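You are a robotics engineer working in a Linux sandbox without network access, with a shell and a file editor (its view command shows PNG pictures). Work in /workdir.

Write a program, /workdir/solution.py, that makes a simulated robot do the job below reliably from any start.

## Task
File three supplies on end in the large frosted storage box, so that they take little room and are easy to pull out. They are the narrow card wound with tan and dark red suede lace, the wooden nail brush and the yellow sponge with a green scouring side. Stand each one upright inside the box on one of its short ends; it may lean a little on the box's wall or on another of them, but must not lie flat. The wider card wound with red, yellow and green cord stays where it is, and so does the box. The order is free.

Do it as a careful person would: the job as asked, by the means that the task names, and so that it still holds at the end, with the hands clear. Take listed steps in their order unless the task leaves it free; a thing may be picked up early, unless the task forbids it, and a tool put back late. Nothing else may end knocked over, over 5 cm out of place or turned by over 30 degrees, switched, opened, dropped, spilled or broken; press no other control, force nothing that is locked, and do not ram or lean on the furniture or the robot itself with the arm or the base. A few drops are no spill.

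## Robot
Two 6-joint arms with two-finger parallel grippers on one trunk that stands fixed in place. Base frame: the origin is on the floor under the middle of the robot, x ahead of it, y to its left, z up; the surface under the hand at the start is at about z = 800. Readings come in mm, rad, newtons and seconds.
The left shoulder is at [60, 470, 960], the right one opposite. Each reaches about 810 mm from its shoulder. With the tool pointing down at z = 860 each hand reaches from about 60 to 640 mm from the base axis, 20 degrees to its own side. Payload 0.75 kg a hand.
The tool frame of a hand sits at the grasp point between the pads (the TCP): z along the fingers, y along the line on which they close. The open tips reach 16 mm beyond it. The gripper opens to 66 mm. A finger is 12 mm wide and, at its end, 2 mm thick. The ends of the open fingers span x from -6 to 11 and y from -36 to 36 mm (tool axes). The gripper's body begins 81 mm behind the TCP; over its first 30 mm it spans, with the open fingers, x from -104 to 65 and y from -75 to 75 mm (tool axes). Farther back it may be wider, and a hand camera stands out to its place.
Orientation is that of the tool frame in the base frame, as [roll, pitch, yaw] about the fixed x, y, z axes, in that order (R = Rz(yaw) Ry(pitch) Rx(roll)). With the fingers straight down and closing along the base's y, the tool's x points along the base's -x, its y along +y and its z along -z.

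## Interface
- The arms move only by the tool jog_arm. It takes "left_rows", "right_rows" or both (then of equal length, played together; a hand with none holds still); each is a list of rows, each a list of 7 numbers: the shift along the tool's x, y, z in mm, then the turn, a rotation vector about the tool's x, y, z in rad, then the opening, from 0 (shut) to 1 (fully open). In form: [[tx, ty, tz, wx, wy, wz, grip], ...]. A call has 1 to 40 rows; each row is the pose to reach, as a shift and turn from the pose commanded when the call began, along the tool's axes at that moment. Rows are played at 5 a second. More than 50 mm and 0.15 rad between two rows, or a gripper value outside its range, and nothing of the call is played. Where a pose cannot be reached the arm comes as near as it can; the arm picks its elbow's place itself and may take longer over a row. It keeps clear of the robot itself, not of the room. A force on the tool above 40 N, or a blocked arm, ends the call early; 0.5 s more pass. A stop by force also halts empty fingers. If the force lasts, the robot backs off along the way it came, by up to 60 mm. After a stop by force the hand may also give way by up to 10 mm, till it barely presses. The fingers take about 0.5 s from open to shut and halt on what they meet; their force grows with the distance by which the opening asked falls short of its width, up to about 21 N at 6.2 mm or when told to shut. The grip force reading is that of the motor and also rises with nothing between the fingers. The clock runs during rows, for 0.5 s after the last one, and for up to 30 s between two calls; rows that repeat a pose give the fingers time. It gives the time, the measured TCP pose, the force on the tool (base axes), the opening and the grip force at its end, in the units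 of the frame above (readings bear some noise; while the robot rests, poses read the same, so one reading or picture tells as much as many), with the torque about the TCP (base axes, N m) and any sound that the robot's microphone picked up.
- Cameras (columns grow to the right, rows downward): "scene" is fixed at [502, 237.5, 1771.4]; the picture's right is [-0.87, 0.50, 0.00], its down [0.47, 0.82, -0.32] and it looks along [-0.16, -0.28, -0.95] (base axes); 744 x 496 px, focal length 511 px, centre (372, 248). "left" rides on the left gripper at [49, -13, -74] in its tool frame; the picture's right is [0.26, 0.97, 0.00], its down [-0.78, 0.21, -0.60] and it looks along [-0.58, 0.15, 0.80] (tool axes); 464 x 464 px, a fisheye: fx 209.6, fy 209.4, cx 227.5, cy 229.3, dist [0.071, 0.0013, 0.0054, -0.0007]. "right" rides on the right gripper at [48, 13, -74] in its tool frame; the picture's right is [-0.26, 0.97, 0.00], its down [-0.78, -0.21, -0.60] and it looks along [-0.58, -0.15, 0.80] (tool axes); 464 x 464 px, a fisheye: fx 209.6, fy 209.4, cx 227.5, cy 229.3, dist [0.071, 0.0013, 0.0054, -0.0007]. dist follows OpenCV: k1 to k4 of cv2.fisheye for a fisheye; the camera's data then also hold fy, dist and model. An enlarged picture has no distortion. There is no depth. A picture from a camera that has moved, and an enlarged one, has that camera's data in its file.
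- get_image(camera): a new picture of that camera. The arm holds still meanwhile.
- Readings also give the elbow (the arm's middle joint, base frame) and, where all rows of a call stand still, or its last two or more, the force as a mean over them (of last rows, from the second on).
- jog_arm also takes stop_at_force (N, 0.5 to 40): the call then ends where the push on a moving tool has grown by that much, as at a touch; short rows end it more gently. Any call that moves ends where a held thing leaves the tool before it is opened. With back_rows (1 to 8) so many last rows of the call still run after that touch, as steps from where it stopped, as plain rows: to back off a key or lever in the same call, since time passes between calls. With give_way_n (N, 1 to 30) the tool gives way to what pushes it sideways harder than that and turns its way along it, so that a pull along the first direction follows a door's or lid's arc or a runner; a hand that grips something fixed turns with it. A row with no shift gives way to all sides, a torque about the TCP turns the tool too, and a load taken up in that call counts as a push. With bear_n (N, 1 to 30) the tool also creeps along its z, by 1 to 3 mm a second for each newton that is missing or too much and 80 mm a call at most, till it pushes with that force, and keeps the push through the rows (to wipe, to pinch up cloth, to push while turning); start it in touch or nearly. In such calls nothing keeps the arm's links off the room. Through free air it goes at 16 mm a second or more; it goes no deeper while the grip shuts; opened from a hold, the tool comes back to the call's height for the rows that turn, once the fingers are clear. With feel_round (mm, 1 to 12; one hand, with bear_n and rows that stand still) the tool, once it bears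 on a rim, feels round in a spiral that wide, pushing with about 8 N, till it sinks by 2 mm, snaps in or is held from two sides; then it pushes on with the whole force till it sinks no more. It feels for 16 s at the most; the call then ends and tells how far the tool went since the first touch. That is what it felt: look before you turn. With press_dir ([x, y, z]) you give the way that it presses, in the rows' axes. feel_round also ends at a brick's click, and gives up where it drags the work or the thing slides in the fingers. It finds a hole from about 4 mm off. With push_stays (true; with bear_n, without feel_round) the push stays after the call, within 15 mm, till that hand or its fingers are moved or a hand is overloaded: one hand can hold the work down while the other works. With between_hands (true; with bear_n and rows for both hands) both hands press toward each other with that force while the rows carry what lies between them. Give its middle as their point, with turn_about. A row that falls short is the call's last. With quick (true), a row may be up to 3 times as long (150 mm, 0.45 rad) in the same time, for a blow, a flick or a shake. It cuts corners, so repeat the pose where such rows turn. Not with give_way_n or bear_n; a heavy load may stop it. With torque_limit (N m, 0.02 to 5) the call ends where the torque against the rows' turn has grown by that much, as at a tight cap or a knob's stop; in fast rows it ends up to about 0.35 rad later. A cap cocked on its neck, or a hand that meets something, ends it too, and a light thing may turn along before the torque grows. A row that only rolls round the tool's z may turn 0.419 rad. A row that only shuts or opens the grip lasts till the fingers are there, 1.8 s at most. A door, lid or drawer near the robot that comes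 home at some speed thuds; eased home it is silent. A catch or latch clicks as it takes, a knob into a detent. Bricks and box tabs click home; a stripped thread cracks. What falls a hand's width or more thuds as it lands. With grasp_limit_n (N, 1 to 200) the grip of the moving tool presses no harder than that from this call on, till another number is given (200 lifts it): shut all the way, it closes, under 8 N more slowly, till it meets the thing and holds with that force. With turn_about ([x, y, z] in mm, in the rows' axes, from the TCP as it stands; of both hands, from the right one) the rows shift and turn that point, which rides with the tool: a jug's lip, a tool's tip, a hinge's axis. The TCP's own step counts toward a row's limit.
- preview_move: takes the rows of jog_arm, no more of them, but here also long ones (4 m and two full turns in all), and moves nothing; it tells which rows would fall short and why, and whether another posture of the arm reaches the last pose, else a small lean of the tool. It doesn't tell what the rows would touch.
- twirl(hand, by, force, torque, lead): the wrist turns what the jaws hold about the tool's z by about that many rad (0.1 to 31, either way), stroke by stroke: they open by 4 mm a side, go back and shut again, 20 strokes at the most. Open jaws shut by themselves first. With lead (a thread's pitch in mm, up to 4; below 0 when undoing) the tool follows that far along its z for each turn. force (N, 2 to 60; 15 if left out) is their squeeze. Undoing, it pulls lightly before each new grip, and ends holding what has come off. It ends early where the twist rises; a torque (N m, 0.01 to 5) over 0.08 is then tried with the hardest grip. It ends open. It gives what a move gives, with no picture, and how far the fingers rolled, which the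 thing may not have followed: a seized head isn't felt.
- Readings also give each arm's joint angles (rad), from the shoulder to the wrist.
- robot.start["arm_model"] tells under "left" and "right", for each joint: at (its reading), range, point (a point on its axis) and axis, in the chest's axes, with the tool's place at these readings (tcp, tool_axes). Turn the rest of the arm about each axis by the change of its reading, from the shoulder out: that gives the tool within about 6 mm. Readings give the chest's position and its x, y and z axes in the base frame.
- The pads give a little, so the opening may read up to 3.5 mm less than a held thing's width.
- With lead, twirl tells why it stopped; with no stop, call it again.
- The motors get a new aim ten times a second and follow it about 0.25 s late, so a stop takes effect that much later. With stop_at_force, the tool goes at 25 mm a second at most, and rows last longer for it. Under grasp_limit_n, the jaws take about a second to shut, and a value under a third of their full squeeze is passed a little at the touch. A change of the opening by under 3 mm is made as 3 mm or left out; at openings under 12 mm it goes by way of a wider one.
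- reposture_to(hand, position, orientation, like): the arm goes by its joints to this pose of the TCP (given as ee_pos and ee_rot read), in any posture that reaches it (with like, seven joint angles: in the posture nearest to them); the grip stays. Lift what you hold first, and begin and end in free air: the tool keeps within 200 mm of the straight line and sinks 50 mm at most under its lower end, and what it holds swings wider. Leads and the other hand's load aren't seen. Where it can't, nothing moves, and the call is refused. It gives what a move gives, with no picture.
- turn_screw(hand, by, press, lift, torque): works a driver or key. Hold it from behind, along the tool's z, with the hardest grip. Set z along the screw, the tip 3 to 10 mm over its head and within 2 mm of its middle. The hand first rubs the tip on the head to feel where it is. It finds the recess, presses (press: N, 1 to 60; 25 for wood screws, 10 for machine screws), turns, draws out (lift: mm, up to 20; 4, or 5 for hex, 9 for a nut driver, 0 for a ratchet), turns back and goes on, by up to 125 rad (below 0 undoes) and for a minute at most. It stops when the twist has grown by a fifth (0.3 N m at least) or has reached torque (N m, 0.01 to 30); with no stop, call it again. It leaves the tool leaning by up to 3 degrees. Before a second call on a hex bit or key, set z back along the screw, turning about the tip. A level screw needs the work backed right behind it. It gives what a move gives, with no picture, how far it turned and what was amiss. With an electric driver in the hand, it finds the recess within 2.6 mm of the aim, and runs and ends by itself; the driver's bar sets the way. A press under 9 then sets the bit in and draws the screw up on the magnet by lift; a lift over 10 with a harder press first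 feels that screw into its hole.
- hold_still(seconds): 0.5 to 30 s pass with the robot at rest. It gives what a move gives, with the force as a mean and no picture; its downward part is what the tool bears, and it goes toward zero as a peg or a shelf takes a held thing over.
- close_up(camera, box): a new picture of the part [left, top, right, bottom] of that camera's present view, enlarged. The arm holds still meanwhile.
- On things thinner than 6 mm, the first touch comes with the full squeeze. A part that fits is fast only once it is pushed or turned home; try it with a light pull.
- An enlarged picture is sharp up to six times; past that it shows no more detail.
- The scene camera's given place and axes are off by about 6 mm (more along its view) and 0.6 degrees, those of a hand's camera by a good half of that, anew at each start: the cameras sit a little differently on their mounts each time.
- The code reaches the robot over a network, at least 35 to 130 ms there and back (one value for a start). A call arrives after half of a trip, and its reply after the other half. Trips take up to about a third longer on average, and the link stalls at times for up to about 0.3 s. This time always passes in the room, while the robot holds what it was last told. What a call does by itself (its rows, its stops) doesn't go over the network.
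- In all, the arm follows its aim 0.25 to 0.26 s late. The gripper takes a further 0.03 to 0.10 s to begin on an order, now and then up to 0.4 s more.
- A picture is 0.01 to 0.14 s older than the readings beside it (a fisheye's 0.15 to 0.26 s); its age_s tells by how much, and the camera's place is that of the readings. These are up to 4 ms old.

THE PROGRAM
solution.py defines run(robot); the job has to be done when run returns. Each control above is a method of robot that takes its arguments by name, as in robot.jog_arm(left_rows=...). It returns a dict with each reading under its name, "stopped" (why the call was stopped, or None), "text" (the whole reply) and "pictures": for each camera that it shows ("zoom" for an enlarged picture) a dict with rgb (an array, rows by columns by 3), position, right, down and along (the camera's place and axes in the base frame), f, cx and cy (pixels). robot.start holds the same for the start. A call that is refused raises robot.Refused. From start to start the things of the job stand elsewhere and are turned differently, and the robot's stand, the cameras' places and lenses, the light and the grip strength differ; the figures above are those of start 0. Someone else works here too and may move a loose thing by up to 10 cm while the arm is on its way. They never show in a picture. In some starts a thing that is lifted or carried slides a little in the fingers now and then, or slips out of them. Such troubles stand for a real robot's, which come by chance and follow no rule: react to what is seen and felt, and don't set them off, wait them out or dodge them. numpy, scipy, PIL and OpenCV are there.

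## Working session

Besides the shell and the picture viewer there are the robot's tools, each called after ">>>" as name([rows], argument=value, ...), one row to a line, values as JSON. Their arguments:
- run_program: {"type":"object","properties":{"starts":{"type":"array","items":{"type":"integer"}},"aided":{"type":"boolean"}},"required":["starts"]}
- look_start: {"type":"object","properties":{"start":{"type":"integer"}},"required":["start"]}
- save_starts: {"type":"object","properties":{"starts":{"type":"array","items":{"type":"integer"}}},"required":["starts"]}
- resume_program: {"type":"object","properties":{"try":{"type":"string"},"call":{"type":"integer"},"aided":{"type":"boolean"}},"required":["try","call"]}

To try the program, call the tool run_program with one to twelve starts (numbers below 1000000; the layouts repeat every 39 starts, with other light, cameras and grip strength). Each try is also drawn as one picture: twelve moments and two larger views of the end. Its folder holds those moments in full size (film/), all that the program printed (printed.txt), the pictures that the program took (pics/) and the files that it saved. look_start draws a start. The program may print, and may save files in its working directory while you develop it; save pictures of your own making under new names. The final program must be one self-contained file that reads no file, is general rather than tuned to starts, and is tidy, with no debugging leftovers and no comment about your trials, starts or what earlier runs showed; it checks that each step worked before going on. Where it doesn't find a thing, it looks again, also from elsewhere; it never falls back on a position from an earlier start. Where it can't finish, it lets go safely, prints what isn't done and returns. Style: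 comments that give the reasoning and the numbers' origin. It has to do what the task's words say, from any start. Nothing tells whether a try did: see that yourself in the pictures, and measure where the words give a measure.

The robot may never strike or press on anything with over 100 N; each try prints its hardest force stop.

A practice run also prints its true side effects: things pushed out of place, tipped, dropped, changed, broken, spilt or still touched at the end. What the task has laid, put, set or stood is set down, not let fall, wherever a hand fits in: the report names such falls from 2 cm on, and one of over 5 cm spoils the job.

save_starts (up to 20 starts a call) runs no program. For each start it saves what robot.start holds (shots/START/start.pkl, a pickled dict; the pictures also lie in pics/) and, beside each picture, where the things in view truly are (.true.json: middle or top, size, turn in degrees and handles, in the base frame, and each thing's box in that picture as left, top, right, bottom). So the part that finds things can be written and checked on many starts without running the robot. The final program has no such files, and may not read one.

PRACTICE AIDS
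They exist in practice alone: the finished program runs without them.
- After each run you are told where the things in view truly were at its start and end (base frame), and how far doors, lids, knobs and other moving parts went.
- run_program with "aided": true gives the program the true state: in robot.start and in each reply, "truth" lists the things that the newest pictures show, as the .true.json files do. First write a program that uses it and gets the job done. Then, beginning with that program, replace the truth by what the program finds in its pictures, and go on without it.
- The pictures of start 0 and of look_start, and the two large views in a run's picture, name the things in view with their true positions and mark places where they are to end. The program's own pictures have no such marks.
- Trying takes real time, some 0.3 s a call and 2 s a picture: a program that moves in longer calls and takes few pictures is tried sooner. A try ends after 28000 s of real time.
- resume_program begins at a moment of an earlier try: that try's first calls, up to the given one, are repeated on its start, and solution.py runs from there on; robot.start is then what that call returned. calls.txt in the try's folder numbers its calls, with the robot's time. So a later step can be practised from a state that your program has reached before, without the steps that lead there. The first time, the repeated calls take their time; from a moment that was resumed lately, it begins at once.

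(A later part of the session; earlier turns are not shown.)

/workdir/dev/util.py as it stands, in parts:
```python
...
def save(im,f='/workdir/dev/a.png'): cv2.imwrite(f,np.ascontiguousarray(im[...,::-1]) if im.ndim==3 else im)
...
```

```bash
cd /workdir && sed -n 961,1398p solution.py
```

```text
        hand.rise(975)    # the fingertips then pass 40 mm over the tallest supply in the box
        hand.bend()
        place = frame((290, 640 * hand.sign, 1060), DOWN, np.array([-0.8, -0.6 * hand.sign, 0]))
        if apart(hand.pose, place)[0] > 30:
            hand.swing(place)
            hand.calibrate()

    def views(self):
        """Views of the bench: the scene camera's, then the hands' own from three places."""
        self.park(self.left)
        self.park(self.right)
        scene = View(self.robot.get_image(camera="scene")["pictures"]["scene"])
        self.first_scene = self.first_scene or scene
        yield scene
        for y in (-200, 120, 360):
            yield self.view_from(290, y, 1060)

    def view_from(self, x, y, z):
        """A view by the nearer hand, with its TCP at that height and its camera above that spot."""
        hand = self.left if y > 0 else self.right
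        for place in [hand.leaned(frame((x + 48, y, height), DOWN, -X)) for height in (1060, z)]:
            hand.swing(place)
        view = hand.look()
        self.park(hand)
        return view

    def enlarged(self, view, place):
        """A close-up 480 mm wide: at 0.65 mm a pixel the shapes are true to a pixel or two."""
        if view.fisheye:
            return view
        size = np.array(view.seen.shape[::-1])
        span = size * min(1, view.pixels(480, place) / size[0])
        corner = np.clip(view.project(place[:3, 3] + 20 * UP) - span / 2, 0, size - span)
        reply = self.robot.close_up(camera="scene", box=[int(v) for v in (*corner, *(corner + span))])
        return View(reply["pictures"]["zoom"])

    def find_box(self):
        """Sets `box`.  Its lines are faint and may be half hidden, so it needs little support."""
        for view in self.views():
            for place in spot_box(view, 3):
                close = self.enlarged(view, place)
                box, support = fit(close, Box.edges, place, (12, 12, 2), (0.3, 0.3, 3),
                                   slide=close.pixels(13, place), spin=3)
                if support > 0.45:
                    self.box = on_bench(box @ turned(UP, 180 * (box[1, 0] < 0)))
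                    return
        raise Trouble("the box is not to be seen")

    def identify(self, view, supply, place, rests, yaws):
        """The best fit of a supply lying near `place`: support, bench pose, Rest."""
        view = without(view, self.box, self.standing)
        fits = []
        for rest in rests:
            for yaw in yaws:
                found, support = fit(view, supply.edges, place @ turned(UP, yaw) @ rest.pose,
                                     (15, 15, 3), (0.5, 0.5, 10), slide=view.pixels(20, place), spin=12)
                fits.append((support * supply.agrees(view, found), on_bench(found @ inv(rest.pose)), rest))
        return max(fits, key=lambda entry: entry[0])

    def find(self, supply):
        """Where a supply lies now: the pose of the bench under it, and its Rest."""
        any_way = (supply.rests, range(0, 360, 30))
        for view in self.views():
            clear = without(view, self.box, self.standing)
            places = spot_supply(clear, supply, 4)
            searches = [(place, supply.rests[:1], (-15, 15)) for place in places]
            # A thing that has fallen may lie any way up, and shows as a change.
            if not view.fisheye:
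                places = spot_fallen(clear, self.first_scene, 3) + places
            searches += [(place, *any_way) for place in places]
            doubtful = []
            for place, rests, yaws in searches:
                support, bench, rest = self.identify(self.enlarged(view, place), supply, place, rests, yaws)
                # Other things, the cord card too, bear out half of an outline at
                # most, unless they are as small as in a hand's view from afar.
                if support > 0.58 and not view.fisheye:
                    return bench, rest
                if support > 0.35 and bench[0, 3] < self.box[0, 3] + 220:    # tall tools stand farther back
                    doubtful.append((support, bench))
            for _ in range(2):
                if doubtful:
                    place = max(doubtful, key=lambda entry: entry[0])[1]
                    doubtful = [entry for entry in doubtful if apart(entry[1], place)[0] > 60]
                    with suppress(OutOfReach):
                        close = self.view_from(*place[:2, 3], 950)    # the fingertips clear the box by 30 mm
                        support, bench, rest = self.identify(close, supply, place, *any_way)
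                        if support > 0.55:
                            return bench, rest
        raise Trouble("it is not to be seen")

    def see(self, hand, supply, guess, move, tilt, hidden=None, around=(0,), **search):
        """Where the hand's camera puts a supply that should be near `guess`, or that
        far `around` it in x and y.  `hidden` are solids in front of it, and their pose."""
        view = hand.look().without(*hidden, 6) if hidden else hand.look()
        found, support = max((fit(view, supply.edges, shift(x, y) @ guess, move, tilt, **search)
                              for x, y in product(around, around)), key=lambda entry: entry[1])
        if support < 0.55:
            raise Trouble(f"the {hand.side} hand does not see it where it should be")
        return found

    def see_held(self, hand, supply, held):
        """Checks by sight and feel that a supply is still held; gives its pose in the tool's frame."""
        held, support = hand.in_fingers(hand.picture(), supply, held)
        if support < 0.45 or not hand.holds:
            raise Trouble(f"it is not in the {hand.side} fingers")
        return held

    def see_box(self, view, move, tilt, **search):
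        """Corrects box_by_hand from a view of the right hand's.  What stands in
        the box hides its end wall, and so has to serve as a landmark instead."""
        box, light = self.box_by_hand, view.field(LIGHT)
        parts = [(supply, place, without(view, box, self.standing, but=supply))
                 for supply, place in self.standing.items()]
        black = light < np.percentile(light, 80) - 1.3    # the gripper has no colour to go by
        parts.append((Box, np.eye(4), without(view.masked(black), box, self.standing)))

        def edges(_, T):
            return [edge for thing, place, own in parts for edge in thing.edges(own, T @ place)]

        found, support = fit(view, edges, box, move, tilt, pivot=self.right.pose[:3, 3], **search)
        if support < 0.3:
            raise Trouble("the right hand does not see the box where it should be")
        self.box_by_hand = found
        return found

    def locate_box(self):
        """Finds the box, and then how the right hand sees it from above."""
        right = self.right
        self.box_by_hand = None
        self.find_box()
        box = self.box
        right.swing(right.leaned(box @ frame((-40, -10, 260), DOWN, Y)))
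        right.calibrate()
        self.box_by_hand = box
        seen = self.see_box(right.look(), 8, 4, slide=30, spin=8)
        self.box_by_hand = right.level(seen, rotvec(box @ inv(seen)))

    # -- picking up

    def overlap(self, points):
        """How far points come within 5 mm (the cameras' and arms' error) of the box or what stands in it."""
        points = apply(inv(self.box), points)
        things = {Box: np.eye(4), **self.standing}
        return max(0, *(5 + thing.depth(apply(inv(place), points)).max() for thing, place in things.items()))

    def grasps(self, hand, supply, bench, rest, pitches, rolls):
        """Ways to take a lying supply with the hand tipped by these angles: their cost, the
        half turn of the supply's frame (if its ends are alike), and the grasp in that frame."""
        points, ways = gripper(rest.opening), []
        for flip, pitch, roll, lift in product((turned(UP, 0), turned(UP, 180))[:1 + supply.symmetric],
                                               pitches, rolls, (0, 5)):
            height = rest.grasp + lift + 0.06 * abs(pitch) + 0.5 * abs(roll)    # for the lowest fingertip
            grasp = frame((supply.waist, 0, height), DOWN, X) @ turned(Y, pitch) @ turned(X, roll)
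            tool = bench @ flip @ grasp
            overlap = self.overlap(apply(tool, points))
            if overlap < 5 and (q := hand.posture(tool, 0.6)) is not None:
                # Best is a bent elbow, and the wrist rolled halfway to where it will hand over.
                cost = (10 * overlap + abs(pitch) + 2 * abs(roll) + 3 * lift
                        + 60 * max(0, 0.9 - q[2]) + abs(q[5] - 0.8))
                ways.append((cost, hand, flip, grasp))
        return sorted(ways, key=lambda way: way[0])

    def fetch(self, supply, bench, rest):
        """Moves a supply that lies too far off or too near a wall for a grasp fit to hand
        over.  Either hand takes it, leaning more, and lays it where the left one has it easy."""
        ways = [way for hand in (self.left, self.right)
                for way in self.grasps(hand, supply, bench, rest, range(-32, 25, 4), range(-9, 10, 3))[:1]]
        # The bench's front edge is nowhere nearer to the box's middle than half the box's width.
        spots = sorted((spot for spot in spot_bare(next(self.views())) if spot[0, 3] > self.box[0, 3] - 50),
                       key=lambda spot: apart(spot, bench)[0])
        outline, points = apply(rest.pose, np.vstack(supply.solids)), gripper(rest.opening)
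        for (_, hand, flip, grasp), spot, yaw in product(ways, spots, (0, 60, -60, 120, -120, 180)):
            place = spot @ pose(bench[:3, :3], 0) @ turned(UP, yaw)
            tool = place @ flip @ grasp
            if (not self.overlap(np.vstack([apply(place, outline), apply(tool, points)]))
                    and hand.posture(tool, 0.7) is not None
                    and any(way[0] < 5 for way in self.grasps(self.left, supply, place, rest, [0], [0]))):
                self.pick(supply, bench, rest, hand, flip, grasp)
                # The hand found it that far from where the scene camera put it, and so it is with the spot.
                self.refuge[hand] = shift(*(self.refuge[hand] - bench @ flip @ grasp)[:3, 3]) @ tool
                self.set_down(hand)
                self.withdraw(hand)
                self.box_by_hand = None    # the hand has been levelled anew
                return
        self.drag(supply, bench, rest)

    def drag(self, supply, bench, rest):
        """Draws a supply that lies against the box 45 mm off it, which makes room
        for a finger.  The shut fingertips bear on its top, leaning away from the wall."""
        at = apply(inv(self.box), bench[:3, 3])[:2]
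        outside = np.abs(at) - Box.rim.max(0)[:2]
        if outside.max() < 0:    # dragging it there would take the box along
            raise Trouble("it lies in the box where the open fingers do not fit")
        side = outside.argmax()
        away = self.box[:3, side] * np.sign(at[side])
        pull, tips = shift(*45 * away), apply(bench, (supply.waist, 0, rest.height))
        for lean, hand, yaw in product((0.2, 0.4, 0.6), (self.left, self.right), range(0, 360, 45)):
            tool = frame(tips, DOWN - lean * away, turned(UP, yaw)[:3, :3] @ away) @ shift(z=-16)
            if (not self.overlap(apply(tool, gripper(0)))
                    and all(hand.posture(T, 0.7) is not None for T in (tool, pull @ tool))):
                break
        else:
            raise Trouble("neither hand can get at it where it lies")
        for height in (180, 100):    # the open fingers stay over the rim
            hand.swing(hand.leaned(shift(z=height) @ tool))
        lying = bench @ rest.pose
        seen = self.see(hand, supply, lying, 8, 1, around=SCENE_ERROR, slide=26, spin=10)
        tool = shift(*(seen - lying)[:2, 3]) @ tool
        hand.grip(0, 4)
        hand.line(shift(z=100) @ tool)
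        hand.lower(tool, 15)
        hand.line(pull @ hand.pose, 4, bear_n=2)
        self.withdraw(hand)

    def pick(self, supply, bench, rest, hand, flip, grasp):
        """Takes a lying supply from above; gives its pose in the tool's frame."""
        bench, lying = bench @ flip, flip @ rest.pose @ flip
        clear = (rest.height + 5 - grasp[2, 3]) / -grasp[2, 2] + 16    # tips just over its top

        def look(move, tilt, **search):
            """It lies level, so a tilt that the camera sees in it is the hand's own."""
            tilt = tilt if supply.shows_tilt else 0.5
            seen = self.see(hand, supply, bench @ lying, move, (tilt, tilt, 4),
                            pivot=hand.pose[:3, 3], **search) @ inv(lying)
            return hand.level(seen, np.cross(seen[:3, 2], UP))

        hand.swing(hand.leaned(shift(z=TRAVEL - 30 - BENCH_Z - grasp[2, 3]) @ bench @ grasp))
        hand.line(hand.leaned(shift(z=clear + 60) @ bench @ grasp))
        hand.calibrate()
        bench = look(8, 4, around=SCENE_ERROR, slide=26, spin=10)
        hand.grip(rest.opening)
        way = descent(clear, hand.width - rest.width)
        for _ in range(6):
            hand.line(bench @ grasp @ way[0], 10)
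            hand.settle(bench @ grasp @ way[0], (3, 1.5, 2))
            bench = look(4, 2, slide=14, spin=4)
            off = inv(bench @ grasp @ way[0]) @ hand.pose
            # In mm and degrees; tightest across the jaws, where there is the least play.
            if (np.abs([*off[:3, 3], *np.degrees(rotvec(off))]) < (5, 1.8, 2.5, 2.5, 2.5, 8)).all():
                for step in way[1:]:
                    # A small tilt is left as it is, for the wrist strays when it reverses.
                    goal = bench @ grasp @ step @ turn(rotvec(off) * (1, 1, 0))
                    hand.line(goal, 3)
                if hand.pose[2, 3] > goal[2, 3] + 2:
                    hand.line(goal)
                if hand.pose[2, 3] < goal[2, 3] + 6:    # any higher, a finger stands on something
                    break
        else:
            raise Trouble("the fingers do not get down beside it")
        held = squared(inv(hand.pose) @ bench @ lying)
        self.refuge[hand] = hand.pose
        hand.grip(0, supply.squeeze)
        if not 0.7 * rest.width < hand.width < rest.width + 4:
            raise Trouble("the fingers did not close on its sides")
        hand.line(shift(z=50) @ hand.pose, 10)
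        return self.see_held(hand, supply, held)

    # -- handing over

    def hand_over(self, supply, held):
        """Passes a supply from left to right; gives its pose in the right tool's frame."""
        left, right = self.left, self.right
        # Both tools point 45 degrees down at each other, where both arms reach
        # well.  The left one makes up for any slant of the thing in its fingers.
        slant = turn(Y * held[2, 0])
        offer = shift(380, 100, 960) @ turned(UP, -8) @ frame((0, 0, 0), (0, -1, -1), UP) @ slant
        left.rise(TRAVEL - 60)
        if self.link is not None:
            left.skew, right.skew = self.link_skews
        left.swing(offer)
        left.settle(offer, 3)
        held = self.see_held(left, supply, held)
        seen = left.pose @ held

        short = supply.ends[1] + 16 + 20    # the fingertips wait 20 mm short of its top end
        if self.link is None:
            # Raised by 45 mm, the right camera sees the same face as the left one,
            # from 35 degrees above it and against the bench.
            lookout = frame((short, 0, 0), -X, -held[2, :3]) @ shift(45)
            thing = seen
            right.swing(thing @ shift(40) @ lookout)
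            for move, tilt, slide in ((8, 3, 24), (3, 2, 8)):
                right.line(thing @ lookout, 10)
                thing = self.see(right, supply, thing, move, tilt, (fingers(left.width), thing @ inv(held)),
                                 slide=slide, spin=2 * tilt)
            self.link, self.link_skews = thing @ inv(seen), (left.skew, right.skew)
        thing = self.link @ seen
        sides = (Y, -Y) if supply.across is UP else (UP,)    # for its camera; never the bristles' side
        grasps = [frame(supply.pinch, -X, side) for side in sides]
        grasp = grasps[right.easiest([thing @ grasp for grasp in grasps], 0.7)]
        right.swing(thing @ shift(short + 20 - supply.pinch[0]) @ grasp)
        right.line(thing @ shift(short - supply.pinch[0]) @ grasp, 10)
        right.line(thing @ grasp, 8)
        right.settle(thing @ grasp, 2)
        right.grip(0, supply.squeeze)
        if not (right.holds and supply.pinched[0] <= right.width <= supply.pinched[1]):
            raise Trouble("the right fingers missed it")

        left.grip(66)
        self.refuge[right] = self.box_by_hand @ frame((0, 0, supply.pinch[0] - supply.ends[0]), DOWN, Y)
        left.line(left.pose @ shift(z=-30), 6)
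        # The thing may have sprung a little when let go; the left camera sees it best.
        view = left.look().without(fingers(right.width), inv(self.link) @ right.pose, 6)
        now, support = fit(view, supply.edges, seen, 4, 2, slide=14, spin=4)
        seen = now if support > 0.5 else seen
        left.line(shift(y=110, z=70) @ left.pose)
        held = squared(inv(right.pose) @ self.link @ seen)
        right.line(shift(y=-40, z=TRAVEL - right.pose[2, 3]) @ right.pose)
        return held

    # -- standing it up

    def stand(self, supply, held):
        """Stands what the right hand holds in its slot."""
        right = self.right

        def goal(height):
            return shift(z=height) @ self.box_by_hand @ in_slot(supply, supply.leans[0]) @ inv(held)

        def look(move, tilt, **search):
            """Corrects the box's pose, and gives the supply's in the fingers: it may have slid."""
            view = right.look()
            slid, support = right.in_fingers(view.picture, supply, held)
            now = slid if support > 0.6 and supply is not Card else held    # that one is seen edge-on
            self.see_box(view.without(supply.solids, right.pose @ now, 8), move, tilt, **search)
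            return now

        # Two looks: with its foot 35 mm over the rim, and again just over the floor.
        right.swing(goal(140))
        held = look(8, 1.5, slide=24, spin=3)
        right.line(goal(140))
        right.line(goal(40), 15)
        held = look(3, 0.7, slide=8)
        right.line(goal(30), 5)
        right.settle(goal(30), (2, 1.2, 4) if supply.across is UP else (1.2, 2, 4))    # finest to the wall
        right.lower(goal(0), 5)    # the camera tells the floor's height to about 4 mm
        right.grip(supply.release)
        right.line(shift(z=42) @ right.pose, 4)

    def inspect(self, newest):
        """Looks at the slots from their open side, and keeps as standing only what is seen to."""
        right = self.right
        right.rise(TRAVEL)
        right.grip(66)
        expected, confirmed = {**self.standing, newest: in_slot(newest, newest.leans[1])}, {}
        for lookout in ((-10, 0, 245), (-50, 25, 225)):
            right.swing(right.leaned(self.box_by_hand @ frame(lookout, DOWN, X)))
            view = right.look()
            with suppress(Trouble):    # the things are then sought by the box's last place
                self.see_box(view, 8, 1.5, slide=24, spin=3)
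            box = self.box_by_hand
            for supply, place in expected.items():
                found, support = fit(without(view, box, expected, but=supply), supply.edges, box @ place,
                                     (5, 5, 2), 4, slide=12, spin=6,
                                     pivot=apply(box @ place, (supply.ends[0], 0, 0)))
                # From so near, nearly all of an outline shows; a fallen thing shares a part of it.
                if support > 0.76 and found[2, 0] > np.cos(np.radians(22)):
                    confirmed[supply] = inv(box) @ found
            if len(confirmed) == len(expected):
                break
        self.standing = confirmed
        if fallen := [supply.name for supply in expected if supply not in confirmed]:
            raise Trouble(f"the {' and the '.join(fallen)} did not stay standing")

    # -- the whole job

    def withdraw(self, hand):
        """Opens only as far as frees the thing, and backs off it."""
        hand.grip(hand.width * 1.5 + 13)    # a squeezed sponge swells again
        hand.line(hand.pose @ shift(z=-40), 10)
        hand.rise(975)
        hand.grip(66)

    def set_down(self, hand):
        """Lowers what a hand holds to where it lay (left) or to the middle of the box (right)."""
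        refuge = self.refuge[hand]
        if apart(hand.pose, refuge)[0] > 70:
            hand.rise(TRAVEL)
            hand.swing(hand.leaned(shift(z=TRAVEL - refuge[2, 3]) @ refuge))
            hand.line(shift(z=30) @ refuge, 15)
        hand.lower(refuge)

    def let_go(self):
        """After a failed step, leaves both hands open and clear, with nothing let fall.
        What both hold stays with the left, which can put it back where it lay."""
        for hand in (self.left, self.right):
            with suppress(Trouble, self.robot.Refused):
                hand.grip(66 * hand.opening)    # after a stop, this tells anew whether it holds
        order = [self.right, self.left] if self.left.holds else [self.left, self.right]
        for hand in order:
            steps = [self.withdraw, self.park]
            if hand is order[1] and hand.holds:
                steps.insert(0, self.set_down)
            for step in steps:
                with suppress(Trouble, self.robot.Refused):
                    step(hand)

    def file(self, supply):
        """One try at a supply, from wherever it lies now."""
        if self.box_by_hand is None:
            self.locate_box()
        bench, rest = self.find(supply)
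        # Tipped any more over the top end, the left hand would be in the right one's way.
        ways = self.grasps(self.left, supply, bench, rest, range(-12, 21, 4), range(-6, 7, 3))
        if not ways:
            return self.fetch(supply, bench, rest)
        held = self.hand_over(supply, self.pick(supply, bench, rest, *ways[0][1:]))
        try:
            self.stand(supply, held)
        except Trouble as why:
            self.right.grip(66 * self.right.opening)
            if not self.right.holds:
                raise
            print(f"{supply.name}: {why}; measuring the box again")
            self.right.rise(TRAVEL)
            self.locate_box()
            self.stand(supply, held)
        self.inspect(supply)

    def work(self):
        tries = dict.fromkeys(SUPPLIES, 0)
        while waiting := [supply for supply in SUPPLIES
                          if supply not in self.standing and tries[supply] < TRIES]:
            # After every two tries the others get their turn, for they may be in its way.
            supply = min(waiting, key=lambda supply: tries[supply] // 2)
            tries[supply] += 1
            try:
                self.file(supply)
            except (Trouble, self.robot.Refused) as why:
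                print(f"{supply.name}: {why}")
                self.let_go()
                self.box_by_hand = None
        for supply in SUPPLIES:
            print(f"{supply.name}: {'stands in the box' if supply in self.standing else 'NOT DONE'}")


def run(robot):
    Job(robot).work()
```

```bash
cd /workdir && cat > /tmp/sheet.py <<'E'
import glob, os
from PIL import Image, ImageDraw
runs = sorted(glob.glob('runs/040_start*')+glob.glob('runs/041_start*'))
W=Image.new('RGB',(6*260,4*260))
for i,r in enumerate(runs):
    p=sorted(glob.glob(r+'/pics/*right.png'))[-1]
    im=Image.open(p).convert('RGB').crop((150,110,370,330)).resize((260,260),Image.LANCZOS)
    ImageDraw.Draw(im).text((3,3),r[-3:],fill=(0,255,255))
    W.paste(im,((i%6)*260,(i//6)*260))
W.save('/tmp/ends_040_041.png')
rs=['040_start315','040_start316','041_start326','041_start333','041_start335']
W=Image.new('RGB',(2*496,5*330))
for i,r in enumerate(rs):
    ps=sorted(glob.glob('runs/'+r+'/pics/*scene.png'))
    print(r,[os.path.basename(p) for p in ps])
    pick=[ps[-3],ps[-1]]
    for j,p in enumerate(pick):
        im=Image.open(p).convert('RGB').resize((496,330),Image.LANCZOS)
        ImageDraw.Draw(im).text((3,3),r[-3:]+' '+os.path.basename(p),fill=(0,255,255))
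        W.paste(im,(j*496,i*330))
W.save('/tmp/refinds.png')
E
python3 /tmp/sheet.py; for r in runs/040_start* runs/041_start*; do cmp -s $r/solution.py solution.py || echo "differs $r"; done; cat runs/04[01]_start*/printed.txt | sort | uniq -c
```

```text
040_start315 ['000_scene.png', '009_scene.png', '016_scene.png', '087_scene.png', '146_scene.png', '167_scene.png', '172_scene.png']
040_start316 ['000_scene.png', '006_scene.png', '013_scene.png', '082_scene.png', '141_scene.png', '162_scene.png', '167_scene.png']
041_start326 ['000_scene.png', '007_scene.png', '013_scene.png', '084_scene.png', '144_scene.png', '165_scene.png', '170_scene.png']
041_start333 ['000_scene.png', '006_scene.png', '013_scene.png', '080_scene.png', '142_scene.png', '163_scene.png', '168_scene.png']
041_start335 ['000_scene.png', '009_scene.png', '015_scene.png', '081_scene.png', '141_scene.png', '163_scene.png', '168_scene.png']
     24 nail brush: stands in the box
      7 nail brush: the left hand does not see it where it should be
     24 sponge: stands in the box
     24 suede lace card: stands in the box
```

View /tmp/ends_040_041.png

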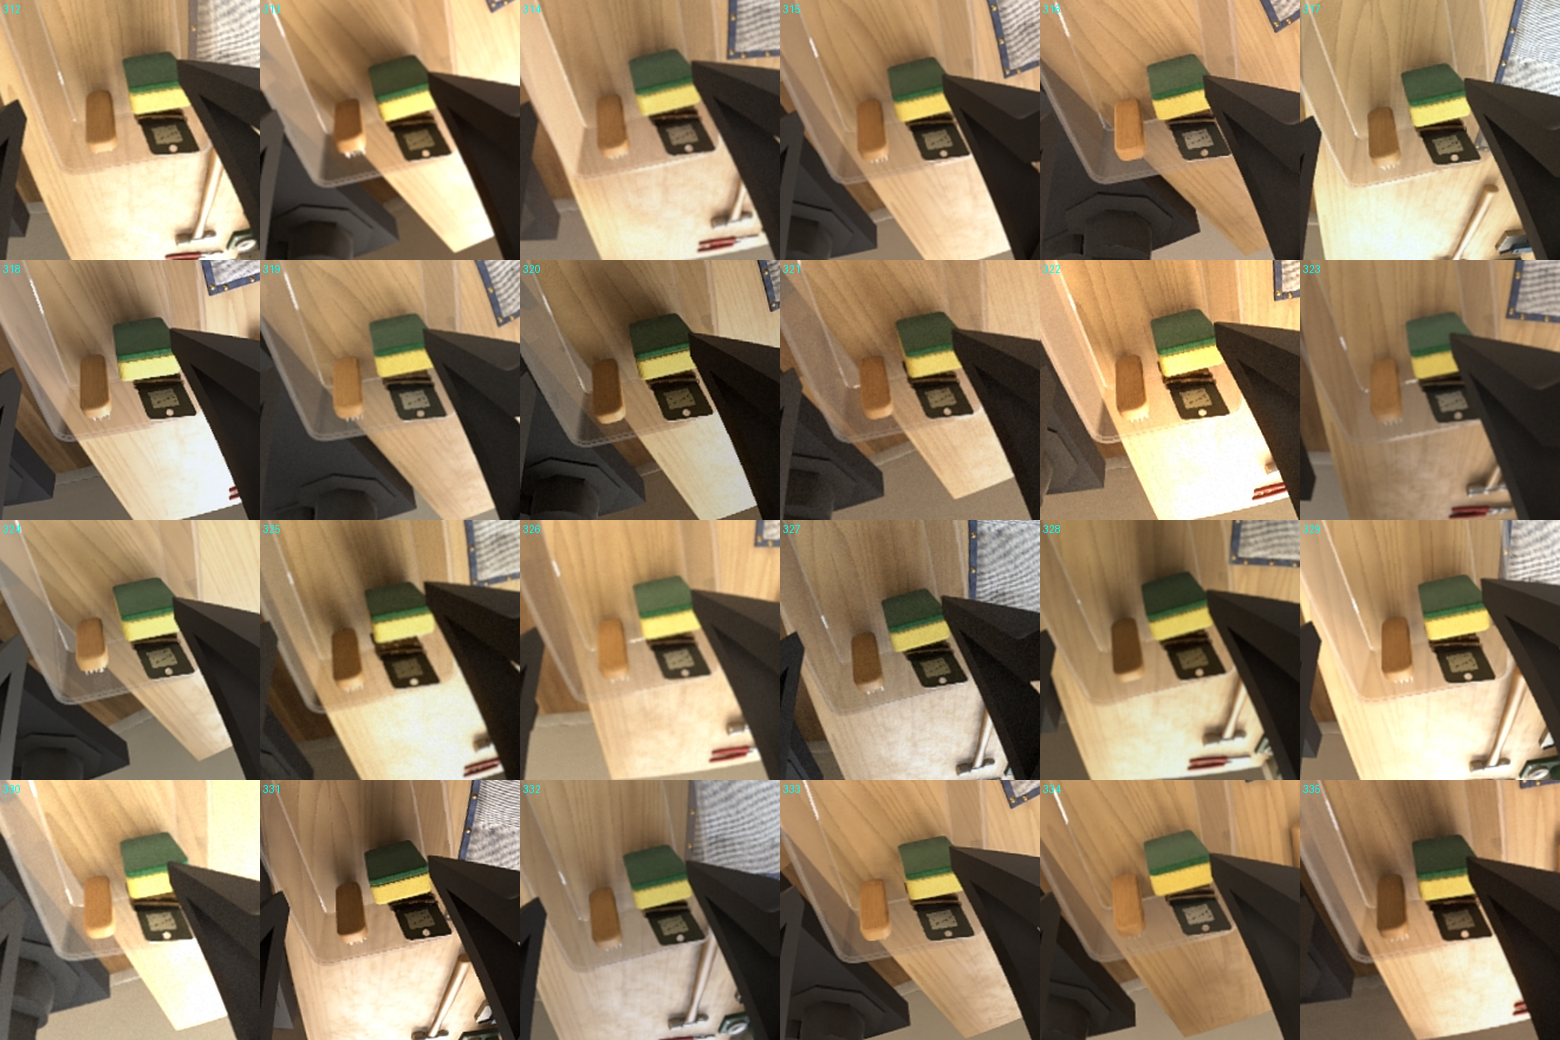

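View /tmp/refinds.png

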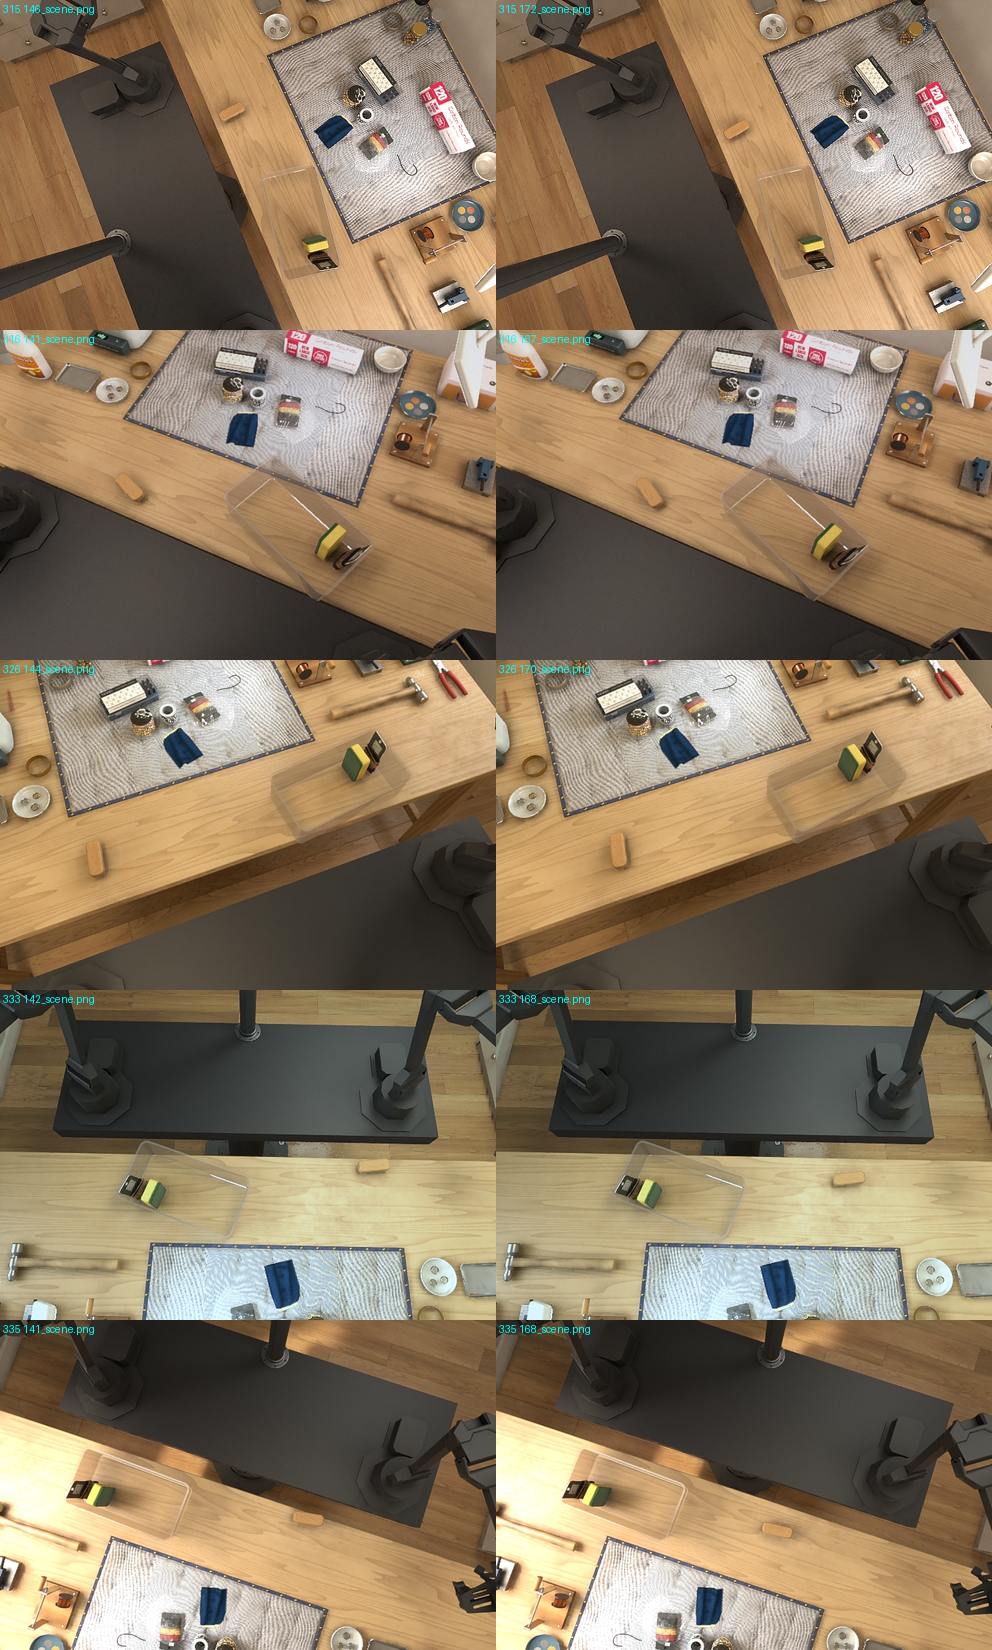

